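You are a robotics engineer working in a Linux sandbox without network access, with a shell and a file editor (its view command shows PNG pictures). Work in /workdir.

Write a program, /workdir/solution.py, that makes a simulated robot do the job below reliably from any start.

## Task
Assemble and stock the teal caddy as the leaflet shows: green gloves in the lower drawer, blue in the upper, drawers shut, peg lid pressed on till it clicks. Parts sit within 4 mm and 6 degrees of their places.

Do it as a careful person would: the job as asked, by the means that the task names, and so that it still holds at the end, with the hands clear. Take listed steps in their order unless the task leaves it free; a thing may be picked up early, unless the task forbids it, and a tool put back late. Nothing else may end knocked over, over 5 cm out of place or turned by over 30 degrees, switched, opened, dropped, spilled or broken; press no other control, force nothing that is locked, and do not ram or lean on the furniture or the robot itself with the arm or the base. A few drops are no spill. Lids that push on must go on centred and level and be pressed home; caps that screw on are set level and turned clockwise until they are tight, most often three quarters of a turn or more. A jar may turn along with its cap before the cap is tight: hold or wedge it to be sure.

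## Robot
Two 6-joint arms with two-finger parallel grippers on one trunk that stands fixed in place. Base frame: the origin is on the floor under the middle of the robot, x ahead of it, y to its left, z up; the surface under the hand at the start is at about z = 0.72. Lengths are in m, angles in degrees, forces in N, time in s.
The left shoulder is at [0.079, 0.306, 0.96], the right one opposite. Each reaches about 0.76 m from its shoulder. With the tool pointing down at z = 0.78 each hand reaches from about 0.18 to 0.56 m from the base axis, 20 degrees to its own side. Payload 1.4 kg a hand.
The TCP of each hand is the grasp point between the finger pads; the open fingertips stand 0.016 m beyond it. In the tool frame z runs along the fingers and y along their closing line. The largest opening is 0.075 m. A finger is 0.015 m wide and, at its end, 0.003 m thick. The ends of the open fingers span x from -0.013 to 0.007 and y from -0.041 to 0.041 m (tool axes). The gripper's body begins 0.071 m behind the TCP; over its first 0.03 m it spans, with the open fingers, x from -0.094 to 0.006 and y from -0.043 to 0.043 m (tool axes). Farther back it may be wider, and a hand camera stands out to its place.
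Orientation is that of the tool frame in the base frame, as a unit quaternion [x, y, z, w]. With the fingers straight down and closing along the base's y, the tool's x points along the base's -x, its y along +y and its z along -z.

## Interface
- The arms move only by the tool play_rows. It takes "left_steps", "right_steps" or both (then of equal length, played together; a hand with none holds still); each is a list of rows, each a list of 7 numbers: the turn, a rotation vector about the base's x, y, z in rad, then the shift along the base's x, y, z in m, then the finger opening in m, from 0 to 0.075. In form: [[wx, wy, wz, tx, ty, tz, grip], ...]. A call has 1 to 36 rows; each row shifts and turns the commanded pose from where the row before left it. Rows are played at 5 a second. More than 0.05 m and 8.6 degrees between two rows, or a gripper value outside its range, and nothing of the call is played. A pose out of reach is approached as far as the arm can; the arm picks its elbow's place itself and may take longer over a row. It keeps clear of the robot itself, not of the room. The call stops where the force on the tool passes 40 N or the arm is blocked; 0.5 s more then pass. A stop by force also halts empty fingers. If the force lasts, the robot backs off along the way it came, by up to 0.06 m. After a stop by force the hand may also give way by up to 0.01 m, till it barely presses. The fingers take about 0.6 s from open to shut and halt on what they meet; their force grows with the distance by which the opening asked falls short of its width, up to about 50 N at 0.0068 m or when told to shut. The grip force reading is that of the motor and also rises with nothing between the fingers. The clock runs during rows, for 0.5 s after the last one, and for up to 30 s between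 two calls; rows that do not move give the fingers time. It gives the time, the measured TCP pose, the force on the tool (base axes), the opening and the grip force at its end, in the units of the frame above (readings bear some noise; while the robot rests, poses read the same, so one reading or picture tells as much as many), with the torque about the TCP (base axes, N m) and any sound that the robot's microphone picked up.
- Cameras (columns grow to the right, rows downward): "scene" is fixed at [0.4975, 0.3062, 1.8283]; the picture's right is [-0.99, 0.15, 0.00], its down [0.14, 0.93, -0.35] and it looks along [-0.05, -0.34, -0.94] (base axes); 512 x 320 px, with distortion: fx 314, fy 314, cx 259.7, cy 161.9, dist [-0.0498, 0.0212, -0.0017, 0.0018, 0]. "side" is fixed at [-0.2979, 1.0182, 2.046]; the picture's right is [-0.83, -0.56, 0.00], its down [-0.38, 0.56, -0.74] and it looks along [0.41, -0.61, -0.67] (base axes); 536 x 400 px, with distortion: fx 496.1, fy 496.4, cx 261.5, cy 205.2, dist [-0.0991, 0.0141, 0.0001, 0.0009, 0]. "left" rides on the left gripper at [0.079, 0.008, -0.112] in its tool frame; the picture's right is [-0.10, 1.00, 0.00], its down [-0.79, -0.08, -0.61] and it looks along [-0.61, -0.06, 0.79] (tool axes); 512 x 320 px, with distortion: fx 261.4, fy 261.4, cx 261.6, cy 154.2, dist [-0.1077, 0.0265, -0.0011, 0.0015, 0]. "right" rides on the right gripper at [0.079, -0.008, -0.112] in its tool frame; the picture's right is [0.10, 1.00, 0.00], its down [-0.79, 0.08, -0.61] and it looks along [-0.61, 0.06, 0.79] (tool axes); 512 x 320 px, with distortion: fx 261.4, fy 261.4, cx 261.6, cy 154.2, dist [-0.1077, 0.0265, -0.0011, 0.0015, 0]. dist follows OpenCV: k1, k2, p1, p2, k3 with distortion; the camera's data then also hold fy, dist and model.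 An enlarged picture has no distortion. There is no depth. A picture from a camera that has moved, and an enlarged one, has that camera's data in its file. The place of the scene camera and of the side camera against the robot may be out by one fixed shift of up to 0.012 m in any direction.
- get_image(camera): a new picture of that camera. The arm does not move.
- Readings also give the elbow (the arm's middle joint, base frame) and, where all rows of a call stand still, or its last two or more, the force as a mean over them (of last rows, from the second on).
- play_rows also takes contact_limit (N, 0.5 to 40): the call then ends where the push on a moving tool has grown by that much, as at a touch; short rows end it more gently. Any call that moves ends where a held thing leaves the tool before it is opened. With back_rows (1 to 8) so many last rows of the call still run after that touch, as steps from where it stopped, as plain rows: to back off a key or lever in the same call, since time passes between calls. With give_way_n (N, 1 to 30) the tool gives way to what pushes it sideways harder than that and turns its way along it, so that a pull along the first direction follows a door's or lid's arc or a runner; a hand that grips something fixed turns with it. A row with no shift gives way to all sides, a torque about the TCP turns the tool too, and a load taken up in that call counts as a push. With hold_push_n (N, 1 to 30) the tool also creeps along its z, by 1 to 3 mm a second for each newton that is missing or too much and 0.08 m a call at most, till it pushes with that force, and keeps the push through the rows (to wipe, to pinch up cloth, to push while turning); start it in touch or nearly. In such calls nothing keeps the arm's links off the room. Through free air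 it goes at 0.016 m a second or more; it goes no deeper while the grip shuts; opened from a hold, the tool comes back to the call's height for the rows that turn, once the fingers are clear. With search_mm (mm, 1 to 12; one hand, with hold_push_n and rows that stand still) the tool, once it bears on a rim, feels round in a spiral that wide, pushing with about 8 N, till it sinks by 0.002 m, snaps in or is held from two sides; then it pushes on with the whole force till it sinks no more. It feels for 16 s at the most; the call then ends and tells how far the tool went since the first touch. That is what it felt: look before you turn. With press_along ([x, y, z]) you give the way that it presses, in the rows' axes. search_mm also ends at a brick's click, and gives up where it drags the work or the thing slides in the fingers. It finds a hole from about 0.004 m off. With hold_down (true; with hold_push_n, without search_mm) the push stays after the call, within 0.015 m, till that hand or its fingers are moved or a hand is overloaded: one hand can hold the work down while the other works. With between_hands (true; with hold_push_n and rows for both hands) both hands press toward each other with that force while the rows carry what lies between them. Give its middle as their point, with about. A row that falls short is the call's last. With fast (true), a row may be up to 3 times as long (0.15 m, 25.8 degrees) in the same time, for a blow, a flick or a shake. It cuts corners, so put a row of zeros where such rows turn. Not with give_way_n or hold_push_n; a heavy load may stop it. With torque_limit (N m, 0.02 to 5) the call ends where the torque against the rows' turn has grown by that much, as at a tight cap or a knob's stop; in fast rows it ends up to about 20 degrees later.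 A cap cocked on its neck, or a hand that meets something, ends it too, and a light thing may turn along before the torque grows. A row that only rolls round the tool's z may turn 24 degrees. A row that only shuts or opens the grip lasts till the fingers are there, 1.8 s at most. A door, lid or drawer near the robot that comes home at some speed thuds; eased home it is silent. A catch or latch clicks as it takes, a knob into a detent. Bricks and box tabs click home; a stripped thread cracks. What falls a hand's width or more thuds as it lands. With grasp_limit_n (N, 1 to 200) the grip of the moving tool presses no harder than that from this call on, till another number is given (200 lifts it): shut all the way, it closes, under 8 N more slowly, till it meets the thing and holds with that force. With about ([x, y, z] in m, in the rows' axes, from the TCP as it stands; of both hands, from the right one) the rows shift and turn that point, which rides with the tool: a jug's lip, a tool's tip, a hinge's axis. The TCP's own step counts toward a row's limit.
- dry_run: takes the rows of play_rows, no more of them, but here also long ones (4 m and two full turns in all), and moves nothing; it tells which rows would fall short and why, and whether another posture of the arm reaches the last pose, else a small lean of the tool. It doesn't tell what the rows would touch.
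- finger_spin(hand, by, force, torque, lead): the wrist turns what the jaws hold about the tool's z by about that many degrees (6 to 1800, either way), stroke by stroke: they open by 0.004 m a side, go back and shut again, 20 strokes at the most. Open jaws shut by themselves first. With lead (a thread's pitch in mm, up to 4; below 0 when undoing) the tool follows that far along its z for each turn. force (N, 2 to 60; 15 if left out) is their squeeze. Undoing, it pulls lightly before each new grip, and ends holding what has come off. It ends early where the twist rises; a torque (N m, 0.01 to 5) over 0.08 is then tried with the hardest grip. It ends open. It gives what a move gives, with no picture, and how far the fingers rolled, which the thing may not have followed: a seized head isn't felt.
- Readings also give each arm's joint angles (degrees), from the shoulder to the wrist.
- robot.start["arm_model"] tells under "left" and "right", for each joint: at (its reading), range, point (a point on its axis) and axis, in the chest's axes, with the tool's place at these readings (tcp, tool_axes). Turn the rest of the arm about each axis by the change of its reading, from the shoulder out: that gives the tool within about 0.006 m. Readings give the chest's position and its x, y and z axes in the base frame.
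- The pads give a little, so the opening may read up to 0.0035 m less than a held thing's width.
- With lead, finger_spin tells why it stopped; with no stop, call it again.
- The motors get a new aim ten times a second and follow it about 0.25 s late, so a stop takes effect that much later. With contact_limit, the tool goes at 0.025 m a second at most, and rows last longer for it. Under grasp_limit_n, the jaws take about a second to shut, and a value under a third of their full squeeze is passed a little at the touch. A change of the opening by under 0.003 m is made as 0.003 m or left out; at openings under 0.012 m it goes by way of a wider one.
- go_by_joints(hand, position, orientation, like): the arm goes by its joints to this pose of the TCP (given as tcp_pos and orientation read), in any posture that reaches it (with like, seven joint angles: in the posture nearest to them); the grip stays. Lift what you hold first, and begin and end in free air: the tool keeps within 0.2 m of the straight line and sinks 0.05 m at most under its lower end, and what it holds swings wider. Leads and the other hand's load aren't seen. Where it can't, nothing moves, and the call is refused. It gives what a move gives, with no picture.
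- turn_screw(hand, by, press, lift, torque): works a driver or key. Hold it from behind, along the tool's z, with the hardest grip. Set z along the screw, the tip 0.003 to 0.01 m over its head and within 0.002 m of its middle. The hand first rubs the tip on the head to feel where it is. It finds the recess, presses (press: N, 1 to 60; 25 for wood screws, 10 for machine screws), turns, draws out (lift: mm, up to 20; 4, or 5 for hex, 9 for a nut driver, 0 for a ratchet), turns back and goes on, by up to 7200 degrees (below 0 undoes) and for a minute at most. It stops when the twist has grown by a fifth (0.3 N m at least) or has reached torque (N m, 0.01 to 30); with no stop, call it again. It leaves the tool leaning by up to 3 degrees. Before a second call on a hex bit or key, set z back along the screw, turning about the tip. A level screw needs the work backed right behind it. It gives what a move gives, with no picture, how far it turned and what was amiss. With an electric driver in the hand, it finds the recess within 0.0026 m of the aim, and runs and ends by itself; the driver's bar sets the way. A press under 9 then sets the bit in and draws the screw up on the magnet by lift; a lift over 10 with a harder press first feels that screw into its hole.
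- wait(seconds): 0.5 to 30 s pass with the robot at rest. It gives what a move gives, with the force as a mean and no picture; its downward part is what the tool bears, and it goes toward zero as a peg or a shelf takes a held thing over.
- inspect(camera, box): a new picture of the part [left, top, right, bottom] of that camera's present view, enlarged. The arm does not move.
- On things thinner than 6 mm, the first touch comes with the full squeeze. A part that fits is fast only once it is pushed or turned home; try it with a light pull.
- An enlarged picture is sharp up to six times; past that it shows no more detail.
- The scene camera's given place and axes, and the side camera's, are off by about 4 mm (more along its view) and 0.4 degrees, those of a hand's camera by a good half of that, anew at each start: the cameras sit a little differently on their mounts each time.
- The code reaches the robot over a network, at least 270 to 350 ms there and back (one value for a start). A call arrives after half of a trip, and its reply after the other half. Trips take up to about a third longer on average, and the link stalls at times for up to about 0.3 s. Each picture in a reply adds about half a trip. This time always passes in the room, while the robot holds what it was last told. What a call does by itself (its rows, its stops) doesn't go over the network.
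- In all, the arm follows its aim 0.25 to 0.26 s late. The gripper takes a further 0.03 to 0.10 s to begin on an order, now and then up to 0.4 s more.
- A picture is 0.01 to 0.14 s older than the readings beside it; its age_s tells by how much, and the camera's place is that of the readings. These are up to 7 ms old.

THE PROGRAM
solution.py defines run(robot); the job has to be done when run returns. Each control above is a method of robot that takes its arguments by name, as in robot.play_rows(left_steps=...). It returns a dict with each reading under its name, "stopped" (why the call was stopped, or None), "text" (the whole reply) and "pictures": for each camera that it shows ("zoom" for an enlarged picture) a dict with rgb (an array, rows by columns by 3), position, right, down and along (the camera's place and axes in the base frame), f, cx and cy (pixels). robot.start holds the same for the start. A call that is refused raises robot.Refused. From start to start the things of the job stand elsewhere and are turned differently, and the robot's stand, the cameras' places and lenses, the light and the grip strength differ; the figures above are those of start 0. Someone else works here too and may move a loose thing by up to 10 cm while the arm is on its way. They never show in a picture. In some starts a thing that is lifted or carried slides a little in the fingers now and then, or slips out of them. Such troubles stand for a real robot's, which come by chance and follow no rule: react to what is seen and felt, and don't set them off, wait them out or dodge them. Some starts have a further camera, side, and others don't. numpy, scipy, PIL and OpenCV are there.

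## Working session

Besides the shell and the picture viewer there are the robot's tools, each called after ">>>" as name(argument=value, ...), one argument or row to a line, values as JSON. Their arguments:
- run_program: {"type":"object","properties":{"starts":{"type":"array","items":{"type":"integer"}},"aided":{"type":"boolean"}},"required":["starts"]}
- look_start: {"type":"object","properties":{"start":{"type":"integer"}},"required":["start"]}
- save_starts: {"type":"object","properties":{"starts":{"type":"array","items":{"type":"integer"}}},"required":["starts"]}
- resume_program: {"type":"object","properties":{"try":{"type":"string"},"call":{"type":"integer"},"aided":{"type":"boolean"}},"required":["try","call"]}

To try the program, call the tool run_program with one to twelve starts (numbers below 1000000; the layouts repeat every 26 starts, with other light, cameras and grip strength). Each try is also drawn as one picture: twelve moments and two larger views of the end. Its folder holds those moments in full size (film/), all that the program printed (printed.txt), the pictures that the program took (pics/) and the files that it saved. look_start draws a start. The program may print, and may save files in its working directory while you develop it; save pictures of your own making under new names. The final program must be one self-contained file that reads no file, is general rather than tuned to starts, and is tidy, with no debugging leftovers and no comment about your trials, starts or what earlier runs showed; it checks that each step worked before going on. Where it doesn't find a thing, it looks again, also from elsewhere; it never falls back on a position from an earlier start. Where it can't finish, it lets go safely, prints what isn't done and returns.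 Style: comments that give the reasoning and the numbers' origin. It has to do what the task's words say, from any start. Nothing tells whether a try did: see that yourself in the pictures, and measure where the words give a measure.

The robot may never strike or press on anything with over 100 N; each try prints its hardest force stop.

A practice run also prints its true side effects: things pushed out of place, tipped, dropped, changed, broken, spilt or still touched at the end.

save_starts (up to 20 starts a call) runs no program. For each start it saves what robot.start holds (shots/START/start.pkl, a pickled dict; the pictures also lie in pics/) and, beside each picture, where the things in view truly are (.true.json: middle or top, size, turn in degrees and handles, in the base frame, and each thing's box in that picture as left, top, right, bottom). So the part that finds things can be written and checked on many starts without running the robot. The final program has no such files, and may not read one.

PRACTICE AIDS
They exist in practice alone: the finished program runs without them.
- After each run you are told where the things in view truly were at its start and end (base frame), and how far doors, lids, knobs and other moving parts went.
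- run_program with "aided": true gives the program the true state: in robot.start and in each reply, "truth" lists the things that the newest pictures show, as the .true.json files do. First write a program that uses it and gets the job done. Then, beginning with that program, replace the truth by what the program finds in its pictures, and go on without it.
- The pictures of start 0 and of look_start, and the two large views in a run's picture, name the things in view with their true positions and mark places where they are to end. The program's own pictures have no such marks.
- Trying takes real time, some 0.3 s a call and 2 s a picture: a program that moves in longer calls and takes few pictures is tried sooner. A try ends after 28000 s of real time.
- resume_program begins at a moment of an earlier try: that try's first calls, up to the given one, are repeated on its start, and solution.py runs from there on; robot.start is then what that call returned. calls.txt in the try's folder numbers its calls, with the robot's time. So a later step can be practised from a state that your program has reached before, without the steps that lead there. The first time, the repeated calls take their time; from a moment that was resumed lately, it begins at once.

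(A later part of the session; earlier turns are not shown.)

```bash
cd /workdir && cat src/arm.py src/plan.py
```

```text
# ---------------------------------------------------------------- an arm

class Joints(Node):
    """The arm from its foot to its tool. Its errors: each joint's zero, and how far each yields under its load."""

    def __init__(self, chain, foot):
        super().__init__(np.eye(4), foot)
        self.chain, self.home, self.error = chain, foot.local.copy(), np.zeros(12)
        self.read(chain.at)

    def load(self, q):
        """Gravity's torque on the joints (N m) for rough link masses; only its pattern over postures matters."""
        T, P, A = self.chain.links(q)
        places = np.array([P[1], (P[1] + P[2]) / 2, (P[2] + P[3]) / 2, P[3], P[5], apply(T, [-0.04, 0, -0.11])])
        weights = np.outer([0, 1.3, 1.0, 0.45, 0.35, 0.7], [0, 0, -9.81])
        return np.array([np.cross(places[i:] - P[i], weights[i:]).sum(0) @ A[i] for i in range(6)])

    def read(self, q):
        self.q, self.torque = q, self.load(q)
        self.restore(self.error)

    def state(self):
        return self.error

    def restore(self, state):
        self.error = state
        T, self.points, self.axes = self.chain.links(self.q + self.offsets(self.torque))
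        self.local = inv(self.home) @ T

    def offsets(self, torque):
        return self.error[:6] + self.error[6:] * torque

    def nudge(self, change):
        self.restore(self.error + change)

    def slopes(self):
        J = adjoint(self.parent.world() @ inv(self.home)) @ np.c_[np.cross(self.points, self.axes), self.axes].T
        return np.c_[J, J * self.torque]


def between(A, B, share):
    return pose(rot(share * rotvec(B[:3, :3] @ A[:3, :3].T)) @ A[:3, :3], A[:3, 3] + share * (B[:3, 3] - A[:3, 3]))


def line(A, B, pace):
    """Poses from A (left out) to B, at most pace mm apart; a degree counts as 4 mm, about the hand's length."""
    mm, degrees = apart(A, B)
    n = max(1, math.ceil(max(mm, 4 * degrees) / pace))
    return [between(A, B, (k + 1) / n) for k in range(n)]


class Arm:
    """Moves one hand to true poses, through what is believed about its errors."""

    # Half the dead zone that friction gives each joint, from the lag between command and reading.
    PLAY = np.radians([0.12, 0.22, 0.22, 0.2, 0.2, 0.12])
    # In free air a joint rests up to this far from its command; more than that means that the hand touches something.
    LAG = math.radians(1.5)
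    # What the joints' errors leave unexplained; it changes with the posture.
    DRIFT = spreads(1.0, 0.2)
    # The motors' torque for each radian that a joint is held back (N m), from force readings against a fixed thing.
    STIFFNESS = np.array([80, 80, 80, 10, 10, 10])
    # The force is reckoned from the motors' torque, which tells nothing along an arm that is nearly straight.
    STRAIGHTEST = math.radians(14)
    # Each joint's zero may be some degrees off, and its sag some tenths of a degree for each N m.
    DOUBT = np.radians([2.5] * 6 + [0.01, 0.1, 0.3, 0.5, 0.5, 0.01])
    OPEN = 0.075

    def __init__(self, robot, belief, hand):
        self.robot, self.belief, self.hand, self.side = robot, belief, hand, 1 if hand == 'left' else -1
        start = robot.start
        self.chain = Chain(start['arm_model'][hand], pose(np.array(start['chest axes']).T, start['chest position']))
        self.mount = inv(self.chain.tool) @ camera_pose(start['pictures'][hand])
        self.foot = belief.add(Node(pose(None, self.chain.point[0])), spreads(5, 0.4))
        self.joints = belief.add(Joints(self.chain, self.foot), self.DOUBT)
        self.tool = belief.add(Node(np.eye(4), self.joints, hand_shape(self.OPEN), 0.0007), self.DRIFT)
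        self.camera = belief.add(Node(self.mount, self.tool), spreads(2.5, 0.25))
        self.view = Picture(start['pictures'][hand], self.camera)
        self.back = wrist_shape(1000 * self.mount[1, 3])
        self.command, self.aim = self.chain.tool, self.chain.at
        self.way, self.bias = np.zeros(6), np.zeros(6)
        self.opening = self.grip = self.OPEN
        self.source = self.width = None
        self.parked, self.adrift, self.heard = False, False, ''
        self.skins = {}

    @property
    def held(self):
        return next((node for node in self.belief.nodes if node.parent is self.tool and node is not self.camera), None)

    def skin(self, opening):
        """Points all over the hand at this opening."""
        key = round(opening, 3)
        if key not in self.skins:
            self.skins[key] = np.vstack([skin(hand_shape(key)[1:] + self.back[1:], 0.005),
                                         skin(hand_shape(key)[:1] + self.back[:1], 0.012)])
        return self.skins[key]

    def bones(self, T):
        """Points along the arm and the hand's camera with the tool at T."""
        P = self.chain.links(self.chain.inverse(T)[0][0])[1]
        joints = np.vstack([P[[1, 2, 3, 5]], apply(T, [(-0.04, 0, -0.09), (0, 0, -0.02), self.mount[:3, 3]])])
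        return np.vstack([np.linspace(a, b, 6) for a, b in zip(joints, joints[1:])])

    def note(self, T):
        """Takes in a reading of the tool's pose."""
        q = self.chain.inverse(T)[0][0]
        moved = np.linalg.norm(q - self.joints.q)
        self.joints.read(q)
        if moved > 0.003:
            kept, slot = math.exp(-moved / 0.6), self.tool.slot
            self.tool.local = between(np.eye(4), self.tool.local, kept)
            self.belief.P[slot] *= kept
            self.belief.P[:, slot] *= kept
            self.belief.loosen(self.tool, np.hypot(self.DRIFT * math.sqrt(1 - kept ** 2), spreads(0.25, 0.04)))

    def picture(self, points=None):
        """The camera's whole view, or the part round these points enlarged."""
        if points is None:
            data = self.robot.get_image(camera=self.hand)['pictures'][self.hand]
        else:
            data = self.robot.inspect(camera=self.hand, box=self.view.box_round(points))['pictures']['zoom']
        self.note(camera_pose(data) @ inv(self.mount))
        return Picture(data, self.camera)

    def solve(self, poses, exact=True):
        """The joint readings at which the tool truly has these poses, and how much farther the elbow could stretch there."""
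        least = self.STRAIGHTEST + max(self.joints.offsets(self.joints.torque)[2], 0)
        q, bend = self.chain.inverse(self.joints.home @ inv(self.foot.local) @ np.array(poses) @ inv(self.tool.local), least)
        torques = np.array([self.joints.load(each) for each in q]) if exact else self.joints.torque
        return q - self.joints.offsets(torques), bend - least

    def ease(self, poses):
        """0 where a pose is barely reached, 1 where elbow, joint ranges and trunk leave plenty of room."""
        q, spare = self.solve(poses, False)
        margin = np.minimum(q - self.chain.range[:, 0], self.chain.range[:, 1] - q).min(1)
        # The robot keeps the hand's camera clear of its shoulders and the beam under them; these limits are dry_run's.
        x, _, z = self.chain.carry(q, self.mount[:3, 3]).T
        ahead = x - np.interp(z, (0.9, 0.95, 1.0, 1.05), (0.197, 0.16, 0.16, 0.05))
        return np.min([np.degrees(spare) / 28, (np.degrees(margin) - 2) / 12, ahead / 0.015], 0, initial=1)

    def follow(self, angles, learn=LAG):
        """Plays rows that lead the joints through these readings, and learns up to so much of the lag that is left."""
        rows = []
        for q in np.clip(angles, *(self.chain.range + (0.015, -0.015)).T):
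            self.way = np.clip(self.way + 2 * (q - self.aim) / self.PLAY, -1, 1)
            self.aim = q
            goal = self.chain.forward(q + self.bias + self.PLAY * self.way)
            for T in line(self.command, goal, 34):
                rows.append([*rotvec(T[:3, :3] @ self.command[:3, :3].T), *(T[:3, 3] - self.command[:3, 3]), self.grip])
                self.command = T
        for first in range(0, len(rows), 36):
            amiss = self.play(rows[first:first + 36])
            if amiss:
                return amiss
        if learn:
            if self.adrift:
                self.command, self.adrift = self.chain.forward(self.joints.q + self.PLAY * self.way), False
            else:
                self.bias = np.clip(self.bias + 0.8 * np.clip(self.aim - self.joints.q, -0.02, 0.02), -learn, learn)
            self.aim = self.joints.q
        return None

    def take(self, reply):
        """Takes in a reply's readings, and gives the pose among them."""
        reading = pose(Rotation.from_quat(reply[self.hand + '_orientation']).as_matrix(), reply[self.hand + '_tcp_pos'])
        self.note(reading)
        self.heard += reply.get('heard') or ''
        self.opening = reply[self.hand + '_opening']
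        self.tool.solids = hand_shape(self.opening)
        tell(self, reply)  #dev
        return reading

    def play(self, rows, **options):
        """Tells why the rows were stopped or fell short, if they did."""
        try:
            reply = self.robot.play_rows(**{self.hand + '_steps': np.array(rows, float).tolist()}, **options)
            amiss = reply['stopped'] or next((reply[key] for key in reply if 'out of reach' in key), None)
            self.take(reply)
        except self.robot.Refused as refusal:
            amiss = str(refusal)
        if amiss:
            # The robot goes on from a pose that it measured under load. Only the next move in free air shows which.
            self.command, self.adrift = self.take(self.robot.wait(seconds=1)), True
            self.aim, self.way, self.bias = self.joints.q, np.zeros(6), np.zeros(6)
        return amiss

    def move(self, *goals, pace=10, learn=LAG):
        """Straight from goal to goal, pace mm a row."""
        poses, self.parked = [self.tool.world()], False
        for goal in goals:
            poses += line(poses[-1], goal, pace)
        return self.follow(self.solve(poses[1:])[0], learn)

    def settle(self, goal, within, tries=3, learn=LAG):
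        """Moves till the tool is within so many mm of the goal, as far as friction lets it."""
        for _ in range(tries):
            mm, degrees = apart(self.tool.world(), goal)
            if max(mm, 2 * degrees) < within or self.move(goal, pace=4, learn=learn):
                break

    def haul(self, goal):
        """Moves a load that drags. The lag that it causes is learnt, and forgotten at the end to leave no strain."""
        bias = self.bias
        self.settle(goal, 2.0, 4, 4 * self.LAG)
        self.bias = bias
        self.follow([self.joints.q], 0)

    def press(self, force):
        """Pushes on what the tool touches with this force (N, base axes), and eases off again.

        The wrist is eight times softer than the elbow, so a straight command would push sideways as well.
        """
        q = self.joints.q
        T, points, axes = self.chain.links(q)
        lag = np.cross(axes, T[:3, 3] - points) @ force / self.STIFFNESS
        self.follow([q + share * lag for share in np.sin(np.linspace(0, math.pi, 21)[1:]) ** 2], 0)

    def set_grip(self, opening, **options):
        self.grip = float(np.clip(opening, 0, self.OPEN))
        self.play([[0] * 6 + [self.grip]] * 2, **options)

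    def is_holding(self):
        """The pads give, so the opening reads up to 3.5 mm less than a held part is wide."""
        return max(self.width - 0.0045, 0.001) < self.opening < self.width + 0.003

    def release(self):
        """Openings under 12 mm are only reached by way of a wider one."""
        self.set_grip(max(self.width + 0.007, 0.013))


# ---------------------------------------------------------------- room for the hand, and choice of grasp

class Relief:
    """The height of everything on the tray in 1 mm cells, also grown by several gaps.

    A pose that clears it can be reached and left straight from above.
    """

    GAPS = (0, 2, 4, 7, 14)

    def __init__(self, things, tray):
        self.origin, self.shape = tray.world()[:2, 3] - (0.45, 0.65), (900, 1300)
        self.height = np.full(self.shape, TRAY_Z, np.float32)
        for T, solids in [(tray.world(), SHAPES['beyond'])] + [(t.world(), t.solids) for t in things]:
            for s in solids:
                self.add(T, s)
        self.grown = {}

    def add(self, T, solid):
        V = apply(T, solid.corners)
        cells = np.clip(np.round((V[:, :2] - self.origin) * 1000), 0, np.array(self.shape) - 1).astype(np.int32)
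        low = cells.min(0)
        mask = np.zeros(cells.max(0) - low + 1, np.uint8)
        cv2.fillConvexPoly(mask, cv2.convexHull(np.ascontiguousarray((cells - low)[:, ::-1])), 1)
        ij = np.argwhere(mask) + low
        N = solid.normals @ T[:3, :3].T
        offsets, up = solid.offsets + N @ T[:3, 3], N[:, 2] > 0.3
        z = ((offsets[up] - (ij / 1000 + self.origin) @ N[up, :2].T) / N[up, 2]).min(1, initial=V[:, 2].max())
        self.height[tuple(ij.T)] = np.maximum(self.height[tuple(ij.T)], z)

    def rise(self, poses, points, gap):
        """How far each pose of these points has to rise to keep this gap (mm); below 0 where it has more."""
        if gap not in self.grown:
            disc = cv2.getStructuringElement(cv2.MORPH_ELLIPSE, (2 * gap + 1,) * 2)
            self.grown[gap] = cv2.dilate(self.height, disc) + np.float32(gap / 1000)
        poses, points, rises = np.array(poses, np.float32), points.astype(np.float32), [np.zeros(0)]
        for first in range(0, len(poses), 100):
            T = poses[first:first + 100]
            X = T[:, :3, :3] @ points.T + T[:, :3, 3:]
            i, j = (np.clip(((X[:, k] - np.float32(self.origin[k])) * 1000 + 0.5).astype(np.int32), 0, self.shape[k] - 1)
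                    for k in (0, 1))
            rises.append((self.grown[gap][i, j] - X[:, 2]).max(1))
        return np.concatenate(rises)

    def room(self, poses, points):
        """A mark for the gap that each pose keeps: below 0 where it collides, 1 from 7 mm on."""
        marks, left = np.full(len(poses), -1.0), np.arange(len(poses))
        for gap, mark in zip(self.GAPS, (0.1, 0.55, 0.9, 1.0)):
            left = left[self.rise(poses[left], points, gap) < 0]
            marks[left] = mark
        return marks


def pinches(width, azimuths, tilts, places, cost=lambda *place: 0.0):
    """Grasps of an upright part: the tool's pose in the part's frame, the width (m) and a cost.

    The places are the TCP's (forward, up) in mm. A steep tool sees more, so lean costs a little.
    """
    return [(turn(z=azimuth) @ shift(x, 0, z) @ aim(0, tilt), width / 1000, tilt / 400 + cost(x, z))
            for x, z in places for azimuth in azimuths for tilt in tilts]


def wall_pinches(width, walls, places, height, cost=0.0):
    """Grasps of the walls that run along x at these y."""
    return [(shift(0, y, 0) @ G, *rest) for y in walls
            for G, *rest in pinches(width, [0], TILTS, [(x, height) for x in places], lambda x, z: cost + abs(x) / 300)]


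ALL_ROUND, EITHER_END, TILTS = range(0, 360, 10), (0, 180), range(10, 61, 5)
GRASPS = dict(
    long=pinches(4, [0], TILTS, [(x, 55) for x in range(-55, 1, 5)], lambda x, z: abs(x) / 500),
    short=pinches(4, [0], TILTS, [(x, 42) for x in range(-25, 6, 10)], lambda x, z: abs(x + 5) / 300),
    drawer=pinches(9.4, [0], TILTS, itertools.product((-90, -92, -94, -96), (26, 29, 32)), lambda x, z: (z - x) / 100)
    + wall_pinches(2.5, (-46, 46), (-50, -20, 10, 40), 36, 1.5),
    green=pinches(55, EITHER_END, TILTS, itertools.product(range(-45, 46, 10), (18, 22)), lambda x, z: (z + abs(x + 45)) / 500),
    lid=pinches(22, ALL_ROUND, TILTS, [(0, 33)]),
    tape=pinches(49, ALL_ROUND, TILTS, [(0, 19)]),
    red=pinches(56, EITHER_END, TILTS, itertools.product((-11, -3, 8), (68, 74)), lambda x, z: z / 200 + abs(x + 3) / 50)
    + pinches(36, (90, 270), TILTS, [(-15, 72), (0, 72), (15, 72)], lambda x, z: 0.6),
    pink=pinches(22, ALL_ROUND, TILTS, [(0, 106)]),
    brown=pinches(19, ALL_ROUND, TILTS, [(0, 74)]),
    yellow=pinches(39, ALL_ROUND, TILTS, [(0, 74)]),
    purple=pinches(34, ALL_ROUND, TILTS, [(0, 68)]),
    caddy=wall_pinches(3, [26.5], range(-60, 1, 15), 96))
GRASPS['blue'] = GRASPS['green']


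def openings(width):
    """The fingers come down with 9 mm to spare on either side, or with 4 mm where a neighbour stands close."""
    return min(width + 0.018, Arm.OPEN), width + 0.008


NO_PLAN = -9.0


def worth(*marks):
    """The worst mark decides; the others break ties."""
    return np.min(marks, 0) + 0.1 * np.sum(marks, 0)


class Choice:
    """The grasps by which one arm can pick a part up where it is now, or the one by which it holds it."""

    def __init__(self, arm, part, relief):
        self.arm = arm
        if part is arm.held:
            self.grasps, self.widths, self.costs, self.eases, self.rooms = inv(part.local)[None], [arm.width], [0], [1], [1]
            return
        G, widths, costs = (np.array(column) for column in zip(*GRASPS[part.kind]))
        picks = part.world() @ G
        marks = np.minimum(arm.ease(picks), arm.ease(shift(0, 0, 60) @ picks))
        rooms = np.full(len(G), -1.0)
        for width in set(widths):
            for opening, most in zip(openings(width), (1, 0.3)):
                i = np.flatnonzero((marks > 0) & (widths == width) & (rooms < 0.3))
                rooms[i] = np.maximum(rooms[i], np.minimum(relief.room(picks[i], arm.skin(opening)), most))
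        good = rooms > 0
        self.grasps, self.widths, self.costs = G[good], widths[good], costs[good] - costs.min()
        self.eases, self.rooms = marks[good], rooms[good]

    def placings(self, ways):
        """For each way (poses that the part goes through) and each grasp: the tool's poses, and the ease of the worst."""
        tools = np.array(ways)[:, None] @ self.grasps[None, :, None]
        return tools, self.arm.ease(tools).reshape(tools.shape[:3]).min(2)

    def best(self, ways, costs, relief):
        """The best pair of way and grasp, as (worth, way's index, grasp, width)."""
        best = (NO_PLAN, None, None, None)
        if not len(self.grasps) or not len(ways):
            return best
        tools, eases = self.placings(ways)
        costs = np.add.outer(costs, self.costs)
        hoped = worth(*np.broadcast_arrays(eases, self.eases, self.rooms, 1.0)) - costs
        for k in np.argsort(-hoped, None)[:3000]:
            i, j = np.unravel_index(k, hoped.shape)
            if hoped[i, j] <= best[0]:
                break
            room = relief.room(tools[i, j], self.arm.skin(self.widths[j] + 0.005)).min()
            value = worth(eases[i, j], self.eases[j], self.rooms[j], room) - costs[i, j]
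            if min(room, eases[i, j]) > 0 and value > best[0]:
                best = (value, i, self.grasps[j], self.widths[j])
        return best
```

```bash
cd /workdir && cat src/debug.py && cat t/a.py && cat build.py && cat lg.sh && ls runs | tail -30
```

```text
# ---------------------------------------------------------------- development only
import pickle, sys, types, time, os
np.set_printoptions(precision=2, suppress=True, linewidth=220)
DEV = types.SimpleNamespace(calls=0, truth={}, spent={}, t0=time.time(), show=True, quiet=False)


def note(*a, out=False):
    words = [f'[{DEV.calls}]'] + [f'{x:.2f}' if isinstance(x, (float, np.floating)) else x for x in a]
    with open('log.txt', 'a') as f:
        print(*words, file=f)
    if out:
        print(*words)


def tw(A, B):
    t = twist_between(A, B)
    return np.r_[t[:3] * 1000, np.degrees(t[3:])]


class Counted:
    def __init__(self, robot):
        self.robot, self.start, self.Refused = robot, robot.start, robot.Refused
        self.log('start', {}, self.start)

    def log(self, name, kw, r):
        if type(self.robot).__name__ != 'Replay':
            r = dict(r, pictures={c: {k: v for k, v in p.items() if k != 'rgb'} for c, p in (r.get('pictures') or {}).items()})
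            with open('replies.pkl', 'ab') as f:
                pickle.dump((DEV.calls, name, kw, r), f)

    def __getattr__(self, name):
        def call(**kw):
            t = time.time()
            r = getattr(self.robot, name)(**kw)
            DEV.spent[name] = np.add(DEV.spent.get(name, 0), (1, time.time() - t, max(len(kw.get('left_steps', [])), len(kw.get('right_steps', [])))))
            DEV.calls += 1
            self.log(name, kw, r)
            if r.get('truth'):
                DEV.truth = r['truth']
            return r
        return call


def tell(arm, r):
    text = [l for l in r['text'].splitlines() if any(w in l.lower() for w in ('sound', 'click', 'thud', 'heard', 'felt', 'sank', 'touch', 'reach'))]
    if not DEV.quiet or text or r['stopped']:
        note(' ', arm.hand[0], 'tcp', arm.tool.world()[:3, 3] * 1000, 'lag', (arm.chain.forward(arm.joints.q)[:3, 3] - arm.chain.forward(arm.aim)[:3, 3]) * 1000,
             'F', r[arm.hand + '_ft_force'], 'op', 1000 * arm.opening, r['stopped'] or '', *text)


def show(bench, pics, name, hits=None):
    if hits is not None:
        note('look', name, ' '.join(f"{getattr(t, 'kind', 'hand')}:{support(h):.2f}/{len(h)}" for t, h in hits.items() if len(h) > 8 and 'holder' not in getattr(t, 'kind', '')))
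    if not DEV.show:
        return
    ims, scene = [], bench.scene()
    with open('looks.pkl', 'ab') as f:
        pickle.dump(dict(call=DEV.calls, name=name, truth=DEV.truth, things=[(t.kind, t.world(), t.parent is not None and t.parent is not bench.caddy) for t in scene[:-2]],
                         hands=[(a.tool.world(), a.opening) for a in bench.arms],
                         pics=[dict(p.raw, pose=p.node.world(), rgb=cv2.imencode('.jpg', p.raw['rgb'], [cv2.IMWRITE_JPEG_QUALITY, 96])[1])
                               for p in (pics if isinstance(pics, list) else [pics])]), f)
    for pic in pics if isinstance(pics, list) else [pics]:
        scale = 1.5 if pic.size[1] < 400 else 1
        im = cv2.resize(np.clip(pic.rgb[:, :, ::-1] * 1.3, 0, 255).astype(np.uint8), None, fx=scale, fy=scale, interpolation=cv2.INTER_CUBIC)
        for o in bench.belief.outlines([pic], scene[1:], scene):
            o.measure(3)
            for (u, v), w, s in zip((o.uv + 0.5) * scale - 0.5, o.match(2.0)[1], o.clear):
                cv2.circle(im, (int(round(u)), int(round(v))), 1, (0, 255, 0) if w > 0.25 else ((0, 0, 255) if s else (255, 0, 255)), -1)
        ims.append(im)
    cv2.imwrite(f'o{DEV.calls:03d}_{name}.jpg', np.hstack(ims), [cv2.IMWRITE_JPEG_QUALITY, 88])


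def true_of(part):
    """The truth about a thing; of a Thing, as the believed middle less the true one."""
    name = part if isinstance(part, str) else part.kind
    found = [t for t in DEV.truth or [] if dict(lid='peg lid').get(name, name) in t['name']]
    if isinstance(part, str):
        return [(*(round(1000 * v) for v in t['centre']), t['yaw'], t['tilt']) for t in found]
    middle = apply(part.world(), (part.low + part.high) / 2)
    t = min(found, key=lambda t: np.linalg.norm(middle - t['centre']), default=None)
    return '' if t is None else f"off {np.round(1000 * (middle - t['centre'])).astype(int)} tilt {t['tilt']}"


def tell_plan(value, f):
    g = f.grasp
    note('plan', f.step.name, f.arm.hand, value, 'turn', heading(inv(f.step.seat) @ f.seat), 'last', f.last[2, 3] * 1000, 'at', g[:3, 3] * 1000,
         'azimuth', round(math.degrees(math.atan2(g[1, 2], g[0, 2]))), 'tilt', round(math.degrees(math.acos(-g[2, 2]))))


class Saver(pickle.Pickler):
    def persistent_id(self, obj):
        if isinstance(obj, Counted):
            return ('robot',)
        if isinstance(obj, Step):
            return ('step', STEPS.index(obj))
        if isinstance(obj, type) and globals().get(obj.__name__) is obj and obj is not Rotation:
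            return ('class', obj.__name__)
        return None

    def reducer_override(self, obj):
        if not isinstance(obj, type) and globals().get(type(obj).__name__) is type(obj) and not isinstance(obj, Counted):
            state = {k: v for k, v in obj.__dict__.items()}
            if isinstance(obj, Thing):
                state['solids'] = None
            if isinstance(obj, Picture):
                state['changes'], state['maps'], state['rgb'], state['raw'] = {}, {}, None, None
            if isinstance(obj, Arm):
                state['skins'] = {}
            return object.__new__, (type(obj),), state
        return NotImplemented


def checkpoint(job, name):
    note('checkpoint', name, f'real {time.time() - DEV.t0:.0f} s, cpu {time.process_time():.0f} s', DEV.spent)
    with open(f'ck{DEV.calls:03d}.pkl', 'wb') as f:
        Saver(f).dump(job)


def load_job(path, robot):
    class Loader(pickle.Unpickler):
        def persistent_load(self, pid):
            return robot if pid[0] == 'robot' else STEPS[pid[1]] if pid[0] == 'step' else globals()[pid[1]]
    job = Loader(open(path, 'rb')).load()
    DEV.calls = int(os.path.basename(path)[2:-4])
    for n in job.belief.nodes:
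        if isinstance(n, Thing):
            n.solids, n.round = SHAPES[n.kind], YAWS.get(n.kind) == [0]
    job.belief.bar = BAR
    job.berth = getattr(job, 'berth', BERTH)
    for a in job.arms:
        a.__dict__.pop('held', None)
        a.adrift = getattr(a, 'adrift', False)
        a.back, a.tool.solids = wrist_shape(1000 * a.mount[1, 3]), hand_shape(a.opening)
    return job
def run(robot):
    robot = Counted(robot)
    if RESUME:
        job = load_job(min(RESUME, key=lambda r: abs(r[0] - robot.start['clock']))[1], robot)
    else:
        job = Job(robot)
        job.begin()
    try:
        for step in STEPS[len(job.done):globals().get('UNTIL', 99)]:
            checkpoint(job, step.name)
            job.carry_out(step)
        if 'UNTIL' not in globals():
            checkpoint(job, 'review')
            job.review()
    except Trouble as t:
        note('TROUBLE', t, out=True)
    checkpoint(job, 'end')
    job.finish()
"""build.py [final] | [main file] [checkpoint]"""
import sys,re
mods=['kin','shapes','vision','belief','arm','plan','bench','job']
src=''.join(open(f'/workdir/src/{m}.py').read() for m in mods)
a=sys.argv[1:]
if a[:1]==['final']:
    src=''.join(l for l in src.splitlines(True) if not l.rstrip().endswith('#dev'))
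else:
    src+=open('/workdir/src/debug.py').read()
    ck=[x for x in a if x.endswith('.pkl')]
    def clock(p):
        n=int(p[-7:-4]); return [float(l.split()[1]) for l in open('/workdir/'+p[:-9]+'calls.txt') if l.split()[:1]==[str(n)]][0]
    src+=f"\nRESUME = {[(clock(p),'/workdir/'+p) for p in ck]!r}\n"
    for x in a:
        if x.endswith('.py'): src+='\n\n'+open(x).read()
        elif '=' in x: src+=x+'\n'
compile(src,'solution.py','exec')
open('/workdir/solution.py','w').write(src)
#!/bin/bash
# lg.sh run [from [to]] : compact log
awk -v a=${2:-0} -v b=${3:-99999} '{ if (match($0,/^\[[0-9]+\]/)) n=substr($0,2,RLENGTH-2)+0; if (n>=a && n<=b) print }' /workdir/runs/$1/log.txt | sed -E 's/  +/ /g; s/\[ /[/g; s/ \]/]/g; s/ lag \[[^]]*\]//; s/ real .*//' | python3 -c "
import sys,re
for l in sys.stdin:
    l=l.rstrip()
    if ' look ' in l and '$V'=='':
        l=' '.join(w for w in l.split() if ':' not in w or float(w.split(':')[1].split('/')[0])<0.5 or w.startswith('caddy'))
    print(re.sub(r'(\d\.\d)\d+',r'\1',l) if ' look ' not in l else l)
" | cut -c1-220
027_start102
027_start103
027_start104
027_start105
027_start106
027_start109
027_start110
027_start114
027_start117
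027_start122
028_start100
028_start104
028_start106
028_start110
029_start104
029_start106
029_start110
029_start116
030_start132
030_start136
030_start137
030_start142
031_start156
031_start157
031_start158
031_start161
031_start162
031_start163
031_start168
031_start169
```

```bash
cd /workdir && cat src/belief.py src/vision.py
```

```text
# ---------------------------------------------------------------- what is believed about places

def spreads(mm, degrees):
    """Standard deviations of a twist, from those along and about the three axes."""
    return np.r_[np.broadcast_to(mm, 3) / 1000.0, np.radians(np.broadcast_to(degrees, 3))]


class Node:
    """A frame that hangs on a parent frame, or on the base. Its error is a twist in its own axes."""

    def __init__(self, local, parent=None, solids=(), blur=0.0005):
        self.local, self.parent, self.solids, self.blur = local, parent, list(solids), blur
        self.slot = None

    def world(self):
        return self.local if self.parent is None else self.parent.world() @ self.local

    def corners(self):
        return np.vstack([s.corners for s in self.solids])

    def state(self):
        return self.local, self.parent

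    def restore(self, state):
        self.local, self.parent = state

    def nudge(self, change):
        self.local = nudged(self.local, change)

    def slopes(self):
        return adjoint(self.world())


class Belief:
    """The nodes with the joint covariance of their errors: an iterated Kalman filter whose measurements are edges."""

    def __init__(self):
        self.nodes, self.P, self.bar = [], np.zeros((0, 0)), BAR

    def add(self, node, spread):
        node.slot = slice(len(self.P), len(self.P) + len(spread))
        self.nodes.append(node)
        self.P = np.pad(self.P, (0, len(spread)))
        self.loosen(node, spread)
        return node

    def loosen(self, node, spread, frame=None):
        """Adds doubt about a node, along its own axes or those of a frame given in them."""
        root = np.diag(spread) if frame is None else adjoint(frame) * spread
        self.P[node.slot, node.slot] += root @ root.T

    def put(self, node, local, parent, spread, frame=None):
        """Sets a node's place anew, whatever was believed of it before."""
        node.local, node.parent = local, parent
        self.P[node.slot], self.P[:, node.slot] = 0, 0
        self.loosen(node, spread, frame)

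    def slopes(self, node):
        """The twist of the node about the base's origin for each error in the belief."""
        A = np.zeros((6, len(self.P)))
        while node is not None:
            A[:, node.slot] = node.slopes()
            node = node.parent
        return A

    def rehang(self, node, parent):
        """Gives a node another parent and leaves it where it is."""
        T = node.world()
        F = np.eye(len(self.P))
        F[node.slot] = adjoint(inv(T)) @ (self.slopes(node) - self.slopes(parent))
        node.local, node.parent = (T if parent is None else inv(parent.world()) @ T), parent
        self.P = F @ self.P @ F.T

    def nudge(self, change):
        for node in self.nodes:
            if np.abs(change[node.slot]).max() > 1e-6:
                node.nudge(change[node.slot])

    def save(self):
        return [node.state() for node in self.nodes], self.P.copy()

    def restore(self, saved):
        for node, state in zip(self.nodes, saved[0]):
            node.restore(state)
        self.P = saved[1].copy()

    def outlines(self, pictures, things, scene):
        return [o for o in (Outline(p, t, scene) for p in pictures for t in things if p.shows(t)) if len(o.points) >= 4]

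    def relative(self, outline):
        return self.slopes(outline.thing) - self.slopes(outline.picture.node)

    def doubts(self, outlines):
        """The belief's six main errors for these outlines, one spread each, and how many pixels each moves them."""
        root = np.linalg.cholesky(self.P)
        J = np.vstack([o.slopes() @ self.relative(o) for o in outlines]) @ root
        squares, ways = np.linalg.eigh(J.T @ J)
        # An edge shows only the part of a shift that runs across it: half of it, in the mean of squares.
        return ways.T[:-7:-1] @ root.T, np.sqrt(2 * np.abs(squares[:-7:-1]) / len(J)) + 1e-3

    def guesses(self, outlines, ways, sizes):
        """Draws many mixes of these errors, and gives a few different ones with which the outlines lie best on edges."""
        rng = np.random.default_rng(0)
        twists = {o: ways @ self.relative(o).T for o in outlines}
        probes = [(o, i) for o in outlines for i in np.flatnonzero(o.clear)]
        probes = [probes[k] for k in rng.permutation(len(probes))[:160]]
        mixes = 1.4 * rng.normal(size=(8000, len(sizes)))
        for slack in 3, 2, 1:
            score = -0.4 * (mixes ** 2).sum(1)
            for k, (o, i) in enumerate(probes):
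                X = apply(o.thing.world(), o.points[i])
                uv = o.picture.project(X + mixes @ (twists[o][:, :3] + np.cross(twists[o][:, 3:], X)))
                score += o.picture.edge_marks(uv, o.step[i], o.normal[i], slack)
                if k in (39, 79, len(probes) - 1):
                    kept = np.argsort(-score)[:len(score) // 3]
                    mixes, score = mixes[kept], score[kept]
            peaks = []
            while len(mixes) and len(peaks) < 4 * slack:
                peaks.append(mixes[0])
                mixes = mixes[np.linalg.norm((mixes - mixes[0]) * sizes, axis=1) > 5]
            mixes = np.repeat(peaks, 200, 0) + rng.normal(size=(200 * len(peaks), len(sizes))) * np.minimum(slack / sizes, 0.7)
        return np.array(peaks) @ ways

    def fit(self, pictures, things, scene, reaches, start=None):
        """Moves the nodes till the things' edges lie on those in the pictures; tells each thing's hits."""
        prior = np.linalg.inv(self.P)
        total = np.zeros(len(prior)) if start is None else start.copy()
        self.nudge(total)
        for reach in reaches:
            outlines = self.outlines(pictures, things, scene)
            links = [self.relative(o) for o in outlines]
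            for o in outlines:
                o.measure(reach)
            for spread in reach * np.array([0.8, 0.55, 0.4, 0.35]):
                H, b = prior.copy(), -prior @ total
                for o, A in zip(outlines, links):
                    gap, weight = o.match(spread)
                    J = o.slopes()
                    weighed = J.T * weight / (max(1.2, spread) ** 2 + o.shared)
                    H += A.T @ (weighed @ J) @ A
                    b += A.T @ (weighed @ gap)
                change = np.linalg.solve(H, b)
                self.nudge(change)
                total += change
        self.P = np.linalg.inv(H)
        self.P = (self.P + self.P.T) / 2
        return {t: np.concatenate([[]] + [o.hits() for o in outlines if o.thing is t]) for t in things}

    def register(self, pictures, things, scene):
        """Fits things as widely as the doubt about them calls for. A poor fit leaves the belief as it was."""
        outlines = self.outlines(pictures, things, scene)
        if not outlines:
            return {}
        things = list(dict.fromkeys(o.thing for o in outlines))
        ways, sizes = self.doubts(outlines)
        saved = self.save()
        best = self.fit(pictures, things, scene, [r for r in (10, 5) if r < 4 * np.linalg.norm(sizes)] + [3]), self.save()
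        # From more than a few pixels off a fit may settle on the wrong edges.
        if sizes[0] > 3 and support(*best[0].values()) < 0.75:
            self.restore(saved)
            for start in self.guesses(outlines, ways, sizes):
                hits = self.fit(pictures, things, scene, (6, 4, 3), start)
                if support(*hits.values()) > support(*best[0].values()) + 0.02:
                    best = hits, self.save()
                self.restore(saved)
        self.restore(best[1] if support(*best[0].values()) > self.bar else saved)
        return best[0]

    def reconsider(self, hits, doubts, pictures, things, scene):
        """Where things that show fit poorly, tries again with these further doubts, and keeps a clear gain."""
        before = np.concatenate([[]] + [hits.get(t, []) for t in things])
        if len(before) >= TELLING and support(before) < FAIR:
            saved = self.save()
            for doubt in doubts:
                self.loosen(*doubt)
            again = self.register(pictures, things, scene)
            note('  reconsider', getattr(things[0], 'kind', '') if len(things) == 1 else 'arms', support(before), support(*again.values()))  #dev
            if support(*again.values()) > max(support(before) + 0.12, SURE):
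                hits.update(again)
            else:
                self.restore(saved)


# Right fits find 0.6 to 0.9 of their edge points, wrong ones mostly under 0.4.
BAR, SEEN, FAIR, SURE = 0.4, 0.45, 0.52, 0.58
# With fewer edge points than this in view, a thing counts as hidden.
TELLING = 20


def support(*hits):
    """The share of expected edge points that were found; a handful of points proves little."""
    return float(sum(np.sum(h) for h in hits) / (sum(len(h) for h in hits) + 4))


def candidates(picture, thing, scene, places, stances):
    """Tries a thing at all these places (4 mm apart) in all these stances; gives the likeliest poses, best first."""
    camera = inv(picture.node.world())
    places = places[picture.inside(picture.project(places), 0)]
    if not len(places):
        return []
    middle = places[np.linalg.norm(places - places.mean(0), axis=1).argmin()]
    slack = int(np.clip(round(0.001 * picture.f[0] / apply(camera, middle)[2]), 1, 3))
    found = []
    for stance in stances:
        model = Node(pose(None, middle) @ stance, None, thing.solids)
        o = Outline(picture, model, [Node(t.local, model, t.solids) if t.parent is thing else t for t in scene], 4.0)
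        probes = np.random.default_rng(0).permutation(np.flatnonzero(o.clear))[:60]
        if len(probes) < 8:
            continue
        left, score = apply(camera, places), np.zeros(len(places))
        for k, i in enumerate(probes):
            uv = picture.lens(left + camera[:3, :3] @ apply(stance, o.points[i]))
            score += picture.edge_marks(uv, o.step[i], o.normal[i], slack)
            if k in (7, 19):
                best = np.argsort(-score)[:max(len(score) // 6, 50)]
                left, score = left[best], score[best]
        found += [(score[i] / len(probes), pose(None, apply(inv(camera), left[i])) @ stance)
                  for i in np.argsort(-score)[:12]]
    chosen = []
    for score, T in sorted(found, key=lambda pair: -pair[0]):
        if score > 0.3 and all(apart(T, other)[0] > 25 or apart(T, other)[1] > 25 for other in chosen):
            chosen.append(T)
            if len(chosen) == 5:
                break
    return chosen


class Sighting:
    """A drawing of a thing and what is in it near pose T, slid over an enlarged picture to where it fits best.

    From afar the white parts' edges run together; whole drawings still tell lid, drawer and divider apart.
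    """

    def __init__(self, picture, thing, T, scene):
        self.picture, self.thing = picture, thing
        models = [Node(T, None, thing.solids)] + [Node(T @ t.local, None, t.solids) for t in scene if t.parent is thing]
        eye, corners = picture.node.world()[:3, 3], apply(T, thing.corners())
        uv = picture.project(corners)
        low, size = uv.min(0).astype(int) - 8, np.ptp(uv, axis=0).astype(int) + 16
        rays = picture.rays(low + np.dstack(np.meshgrid(*map(np.arange, size))).reshape(-1, 2))
        depth, colour, normal, which = cast(eye, rays, models + [t for t in scene if thing not in (t, t.parent)])
        # Floors next to a wall lie in its soft shadow.
        colour[eye[2] + depth * rays[:, 2] < TRAY_Z + 0.009] *= 0.66
        self.mask = cv2.dilate(((0 <= which) & (which < len(models))).astype(np.uint8).reshape(size[::-1]), np.ones((7, 7)))
        self.drawing = detail(cv2.GaussianBlur(shade(colour, normal).reshape(*size[::-1], 3), (0, 0), 1.1)) * self.mask[..., None]
        middle = low + (size - 1) / 2
        fits = cv2.matchTemplate(self.window(middle, 12), self.drawing, cv2.TM_CCORR)
        self.middle = middle + cv2.minMaxLoc(fits)[3] - 12
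        a, b = (ray * (corners[:, 2].max() - eye[2]) / ray[2] for ray in picture.rays(np.array([middle, self.middle])))
        self.pose = pose(None, b - a) @ T
        self.weigh()

    def window(self, middle, margin):
        size = tuple(n + 2 * margin for n in self.mask.shape[::-1])
        cut = lambda image: cv2.getRectSubPix(np.ascontiguousarray(image), size, tuple(middle))
        return np.dstack([cut(self.picture.detail[..., k]) for k in range(3)])

    def weigh(self):
        """How much of the picture's detail the drawing explains, and how alike the two are (1 at the most)."""
        a, b = self.drawing.ravel(), (self.window(self.middle, 0) * self.mask[..., None]).ravel()
        self.strength, self.likeness = a @ b / math.sqrt(a @ a + 1e-6), 2 * (a @ b) / (a @ a + b @ b + 1e-6)
        return self.strength

    def claim(self):
        """What belongs to a known thing is no evidence for another."""
        corner = self.middle - (np.array(self.mask.shape[::-1]) - 1) / 2
        free = 1 - cv2.warpAffine(self.mask, np.c_[np.eye(2), corner], tuple(self.picture.size.tolist()))
        self.picture.detail *= free[..., None]
        self.picture.unclaimed *= free


# ---------------------------------------------------------------- pictures and the edges in them

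def camera_pose(data):
    R = Rotation.from_matrix(np.array([data['right'], data['down'], data['along']], float).T).as_matrix()
    return pose(R, data['position'])


def tones(rgb):
    """Log brightness and two log colour ratios: light and colour cast only shift these."""
    L = np.log(np.maximum(rgb, 0) + 12.0)
    return np.stack([L.mean(-1), L[..., 0] - L[..., 1], L[..., 2] - L[..., 1]], -1)


def detail(rgb):
    """Tones less their mean over a few pixels: rims, edges and patches of colour stay, soft shadows go."""
    tone = tones(rgb).astype(np.float32)
    return tone - np.dstack([cv2.GaussianBlur(tone[..., k], (0, 0), px) for k, px in enumerate((3, 8, 8))])


def shade(colour, normal):
    """Light comes from above: an upright face shows about 0.6 as bright as a level one."""
    return colour * (0.6 + 0.4 * normal[..., 2:])


def is_clear(step):
    """Whether a step in tone is large enough for its sign to hold in any light."""
    return np.abs(step).max(-1, initial=0) > 0.25


def likeness(change, step):
    """How well a measured change of tone fits an expected step, from 0 to 1."""
    hue = (step[..., 1:] ** 2).sum(-1)
    by_hue = (change[..., 1:] * step[..., 1:]).sum(-1) / np.maximum(0.35 * hue, 1e-6)
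    by_light = np.where(is_clear(step), change[..., 0] * np.sign(step[..., 0]) / 0.12,
                        np.minimum(np.abs(change[..., 0]) / 0.2, 0.5))
    colourless = np.clip(1.5 - np.hypot(change[..., 1], change[..., 2]) / 0.3, 0.1, 1)
    return np.clip(np.where(hue > 0.09, by_hue, colourless * np.minimum(by_light, 1)), 0, 1)


class Picture:
    """One picture with its lens; the camera's place is a node of the belief, so that it can be fitted."""

    def __init__(self, data, node):
        self.node = node
        self.raw = data  #dev
        self.rgb = cv2.GaussianBlur(np.asarray(data['rgb'], np.float32), (0, 0), 0.8)
        self.size = np.array(self.rgb.shape[1::-1])
        self.f = np.array([data['f'], data.get('fy', data['f'])])
        self.centre = np.array([data['cx'], data['cy']])
        self.dist = np.array(data.get('dist', np.zeros(5)), float)
        self.changes, self.maps = {}, {}
        self.unclaimed = np.ones(self.rgb.shape[:2], np.float32)

    def lens(self, X):
        """Pixels of points in the camera's frame."""
        flat = X[..., :2] / np.maximum(X[..., 2:], 1e-3)
        if not self.dist.any():
            return flat * self.f + self.centre
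        x, y = flat.T
        k1, k2, p1, p2, k3 = self.dist
        r2 = np.minimum(x * x + y * y, 2.5)
        s = 1 + r2 * (k1 + r2 * (k2 + r2 * k3))
        bent = [x * s + 2 * p1 * x * y + p2 * (r2 + 2 * x * x), y * s + p1 * (r2 + 2 * y * y) + 2 * p2 * x * y]
        return np.array(bent).T * self.f + self.centre

    def project(self, X):
        return self.lens(apply(inv(self.node.world()), X))

    def rays(self, uv):
        """Unit rays through pixels of a picture without distortion."""
        rays = np.c_[(uv - self.centre) / self.f, np.ones(len(uv))] @ self.node.world()[:3, :3].T
        return rays / np.linalg.norm(rays, axis=1)[:, None]

    def inside(self, uv, margin):
        return ((uv > margin) & (uv < self.size - 1 - margin)).all(-1)

    def shows(self, thing):
        """False where a thing surely lies outside the picture."""
        X = apply(inv(self.node.world()) @ thing.world(), thing.corners())
        uv = self.lens(X)
        return X[:, 2].max() > 0 and (uv.max(0) > 0).all() and (uv.min(0) < self.size).all()

    def box_round(self, X):
        """The part of the picture that holds these points, for an enlargement of five times at the most."""
        uv = np.clip(self.project(X), 0, self.size)
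        half = self.size / 2 * np.clip((np.ptp(uv, axis=0) / self.size).max(), 0.2, 1)
        middle = np.clip((uv.min(0) + uv.max(0)) / 2, half, self.size - half)
        return np.r_[middle - half, middle + half].astype(int).tolist()

    def at(self, uv):
        return cv2.remap(self.rgb, np.asarray(uv, np.float32), None, cv2.INTER_LINEAR, borderMode=cv2.BORDER_REPLICATE)

    def edge_marks(self, uv, step, normal, slack):
        """How well an edge with about this step and direction fits near these pixels, within slack times two."""
        way = int(round(math.atan2(normal[1], normal[0]) * 8 / math.pi)) % 16
        kind = np.r_[0, np.round(step[1:] * 3) / 3] if np.hypot(*step[1:]) > 0.3 else np.r_[np.sign(step[0]), 0, 0]
        if way >= 8:
            way, kind = way - 8, -kind
        if way not in self.changes:
            grid = np.dstack(np.meshgrid(*(np.arange(0, n, 2) for n in self.size)))
            across = 1.5 * np.array([math.cos(way * math.pi / 8), math.sin(way * math.pi / 8)])
            self.changes[way] = tones(self.at(grid + across)) - tones(self.at(grid - across))
        key = (way, slack, *kind)
        if key not in self.maps:
            fits = (255 * likeness(0.6 * self.changes[way], kind.astype(np.float32))).astype(np.uint8)
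            wide = cv2.dilate(fits, cv2.getStructuringElement(cv2.MORPH_ELLIPSE, (2 * slack + 1,) * 2))
            self.maps[key] = cv2.blur(wide, (3, 3))
        u, v = np.clip(uv + 1, 0, self.size - 1).astype(int).T
        return self.maps[key][v // 2, u // 2] * self.unclaimed[v, u] / 255


def cast(eye, rays, things):
    """What unit rays from the eye meet first: its distance, colour and normal, and the thing's index."""
    with np.errstate(divide='ignore', invalid='ignore'):
        depth = np.where(rays[:, 2] < 0, (TRAY_Z - 0.006 - eye[2]) / rays[:, 2], np.inf)
        colour = np.tile(np.array(TABLE, float), (len(rays), 1))
        normal = np.tile([0.0, 0.0, 1.0], (len(rays), 1))
        which = np.full(len(rays), -1)
        for k, thing in enumerate(things):
            T = thing.world()
            origin, D = apply(inv(T), eye), rays @ T[:3, :3]
            balls = np.array([s.ball for s in thing.solids])
            middles = balls[:, :3] - origin
            passing = np.maximum(middles @ D.T, 0) ** 2 > ((middles ** 2).sum(1) - balls[:, 3] ** 2)[:, None]
            for j in np.flatnonzero(passing.any(1)):
                s, near = thing.solids[j], np.flatnonzero(passing[j])
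                slope = s.normals @ D[near].T
                t = (s.offsets - s.normals @ origin)[:, None] / slope
                enter = np.where(slope < 0, t, -np.inf)
                t0, t1 = enter.max(0), np.where(slope >= 0, t, np.inf).min(0)
                hit = (t0 < t1) & (t0 > 0) & (t0 < depth[near])
                i = near[hit]
                depth[i], colour[i], which[i] = t0[hit], s.colour, k
                normal[i] = s.normals[enter[:, hit].argmax(0)] @ T[:3, :3].T
    return depth, colour, normal, which


class Outline:
    """Points on those edges of a thing that a picture should show, with the step in tone across each."""

    def __init__(self, picture, thing, scene, spacing=6.0):
        self.picture, self.thing = picture, thing
        camera, T = picture.node.world(), thing.world()
        eye = camera[:3, 3]
        ends = []
        for s in thing.solids:
            facing = (s.normals @ apply(inv(T), eye) > s.offsets)[s.edge_faces]
            ends.append(s.edges[((facing[:, 0] != facing[:, 1]) | (facing.all(1) & s.crease)) & s.sharp])
        ends = np.concatenate(ends)
        span = np.linalg.norm(picture.project(apply(T, ends[:, 0])) - picture.project(apply(T, ends[:, 1])), axis=1)
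        # Edges shorter than the spacing get a point by turns.
        count = np.clip(np.floor(span / spacing + np.arange(len(span)) * 0.618 % 1), 0, 300).astype(int)
        edge = np.repeat(np.arange(len(ends)), count)
        share = (np.arange(len(edge)) - np.repeat(np.cumsum(count) - count, count) + 0.5) / count[edge]
        along = ends[edge, 1] - ends[edge, 0]
        P = ends[edge, 0] + share[:, None] * along
        X = apply(T, P)
        uv = picture.project(X)
        keep = picture.inside(uv, 4) & ((X - eye) @ camera[:3, 2] > 0.02)
        P, X, uv, along, edge = P[keep], X[keep], uv[keep], along[keep] @ T[:3, :3].T, edge[keep]
        unit = lambda v: v / np.maximum(np.linalg.norm(v, axis=1), 1e-12)[:, None]
        tangent = unit(picture.project(X + 1e-4 * unit(along)) - uv)
        rays, distance = unit(X - eye), np.linalg.norm(X - eye, axis=1)
        side = unit(np.cross(rays, along)) / picture.f[0]
        rays = np.array([rays + px * side for px in (0, -1.3, 1.3, -0.4, 0.4)])
        met = cast(eye, rays.reshape(-1, 3), [thing] + [t for t in scene if t is not thing])
        depth, colour, normal, which = (a.reshape((5, len(P)) + a.shape[1:]) for a in met)
        # Two rays to each side, since a thin rim blends with its wall.
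        shaded = shade(colour, normal)
        step = tones((shaded[2] + shaded[4]) / 2) - tones((shaded[1] + shaded[3]) / 2)
        folded = (normal[1] * normal[2]).sum(1) < 0.9
        depth = np.minimum(depth, 9)
        jumps = np.abs(depth[1] - depth[2]) > 0.008
        # Inside corners lie in soft shadow, so a step in brightness alone can't be counted on there.
        hollow = ~jumps & (((depth[1, :, None] * rays[1] - depth[2, :, None] * rays[2]) * normal[2]).sum(1) > 1e-5)
        # Nor can it where something pale stands before the room, whose brightness isn't known.
        exposed = (which[1:3] == -1).any(0) & (colour[1:3].max((0, 2), initial=0) > 150)
        step[hollow | exposed, 0] = np.clip(step[hollow | exposed, 0], -0.2, 0.2)
        # Steps between two colours are the surest sign of a thing. Where it stands before its like, every second counts.
        telling = is_clear(step) & is_clear(tones(colour[2]) - tones(colour[1])) | (jumps | exposed) & (np.arange(len(P)) % 2 == 0)
        unhidden = (depth[0] > distance - 0.0005) & (np.minimum(depth[1], depth[2]) > distance - 0.03)
        keep = unhidden & (folded | jumps | (np.abs(step).max(1, initial=0) > 0.1)) & (which[1:3] == 0).any(0)
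        self.points, self.uv, self.step, self.tangent = P[keep], uv[keep], step[keep], tangent[keep]
        self.normal = self.tangent @ np.array([[0.0, 1.0], [-1.0, 0.0]])
        self.clear, self.telling = is_clear(self.step), telling[keep]
        # All points of an edge share its error in the model, so together they count as one measurement of it.
        self.shared = np.bincount(edge[keep])[edge[keep]] * (thing.blur * picture.f[0] / distance[keep]) ** 2

    def measure(self, reach):
        """Looks this many pixels to both sides of each point for steps like the expected one."""
        offsets = np.arange(-reach - 2, reach + 3.0)
        line = self.uv[:, None] + offsets[:, None] * self.normal[:, None]
        profile = sum(self.picture.at(line + k * self.tangent[:, None]) for k in (-2, -1, 0, 1, 2)) / 5
        slope = np.linalg.norm(profile[:, 2:] - profile[:, :-2], axis=2)
        before, here, after = slope[:, :-2], slope[:, 1:-1], slope[:, 2:]
        peak = (here >= before) & (here > after) & self.picture.inside(line[:, 2:-2], 1)
        tone = tones(profile)
        self.found = offsets[2:-2] + peak * 0.5 * (before - after) / np.minimum(before - 2 * here + after, -1e-6)
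        self.quality = peak * likeness(tone[:, 4:] - tone[:, :-4], self.step[:, None]) * here / (here + 6.0)

    def match(self, spread):
        """Each point's distance (px) to its likeliest step, and the weight that this deserves."""
        moved = ((self.picture.project(apply(self.thing.world(), self.points)) - self.uv) * self.normal).sum(1)
        gap = self.found - moved[:, None]
        weight = self.quality / (1 + (gap / spread) ** 2) ** 2
        best = np.arange(len(gap)), weight.argmax(1)
        return gap[best], weight[best]

    def slopes(self):
        """How far each point moves across its edge (px) with a twist of the thing about the base's origin."""
        camera = self.picture.node.world()
        X = apply(self.thing.world(), self.points)
        C = apply(inv(camera), X)
        n = self.normal * self.picture.f
        g = (np.c_[n, -(n * C[:, :2]).sum(1) / C[:, 2]] / C[:, 2:]) @ camera[:3, :3].T
        return np.c_[g, np.cross(X, g)]

    def hits(self):
        """For each telling edge point, how surely it lies on a fitting step."""
        return np.minimum(self.match(2.0)[1][self.telling] / 0.4, 1)
```

```bash
cd /workdir && python3 build.py t/a.py && cp -r src src_032
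```

```text
(no output)
```

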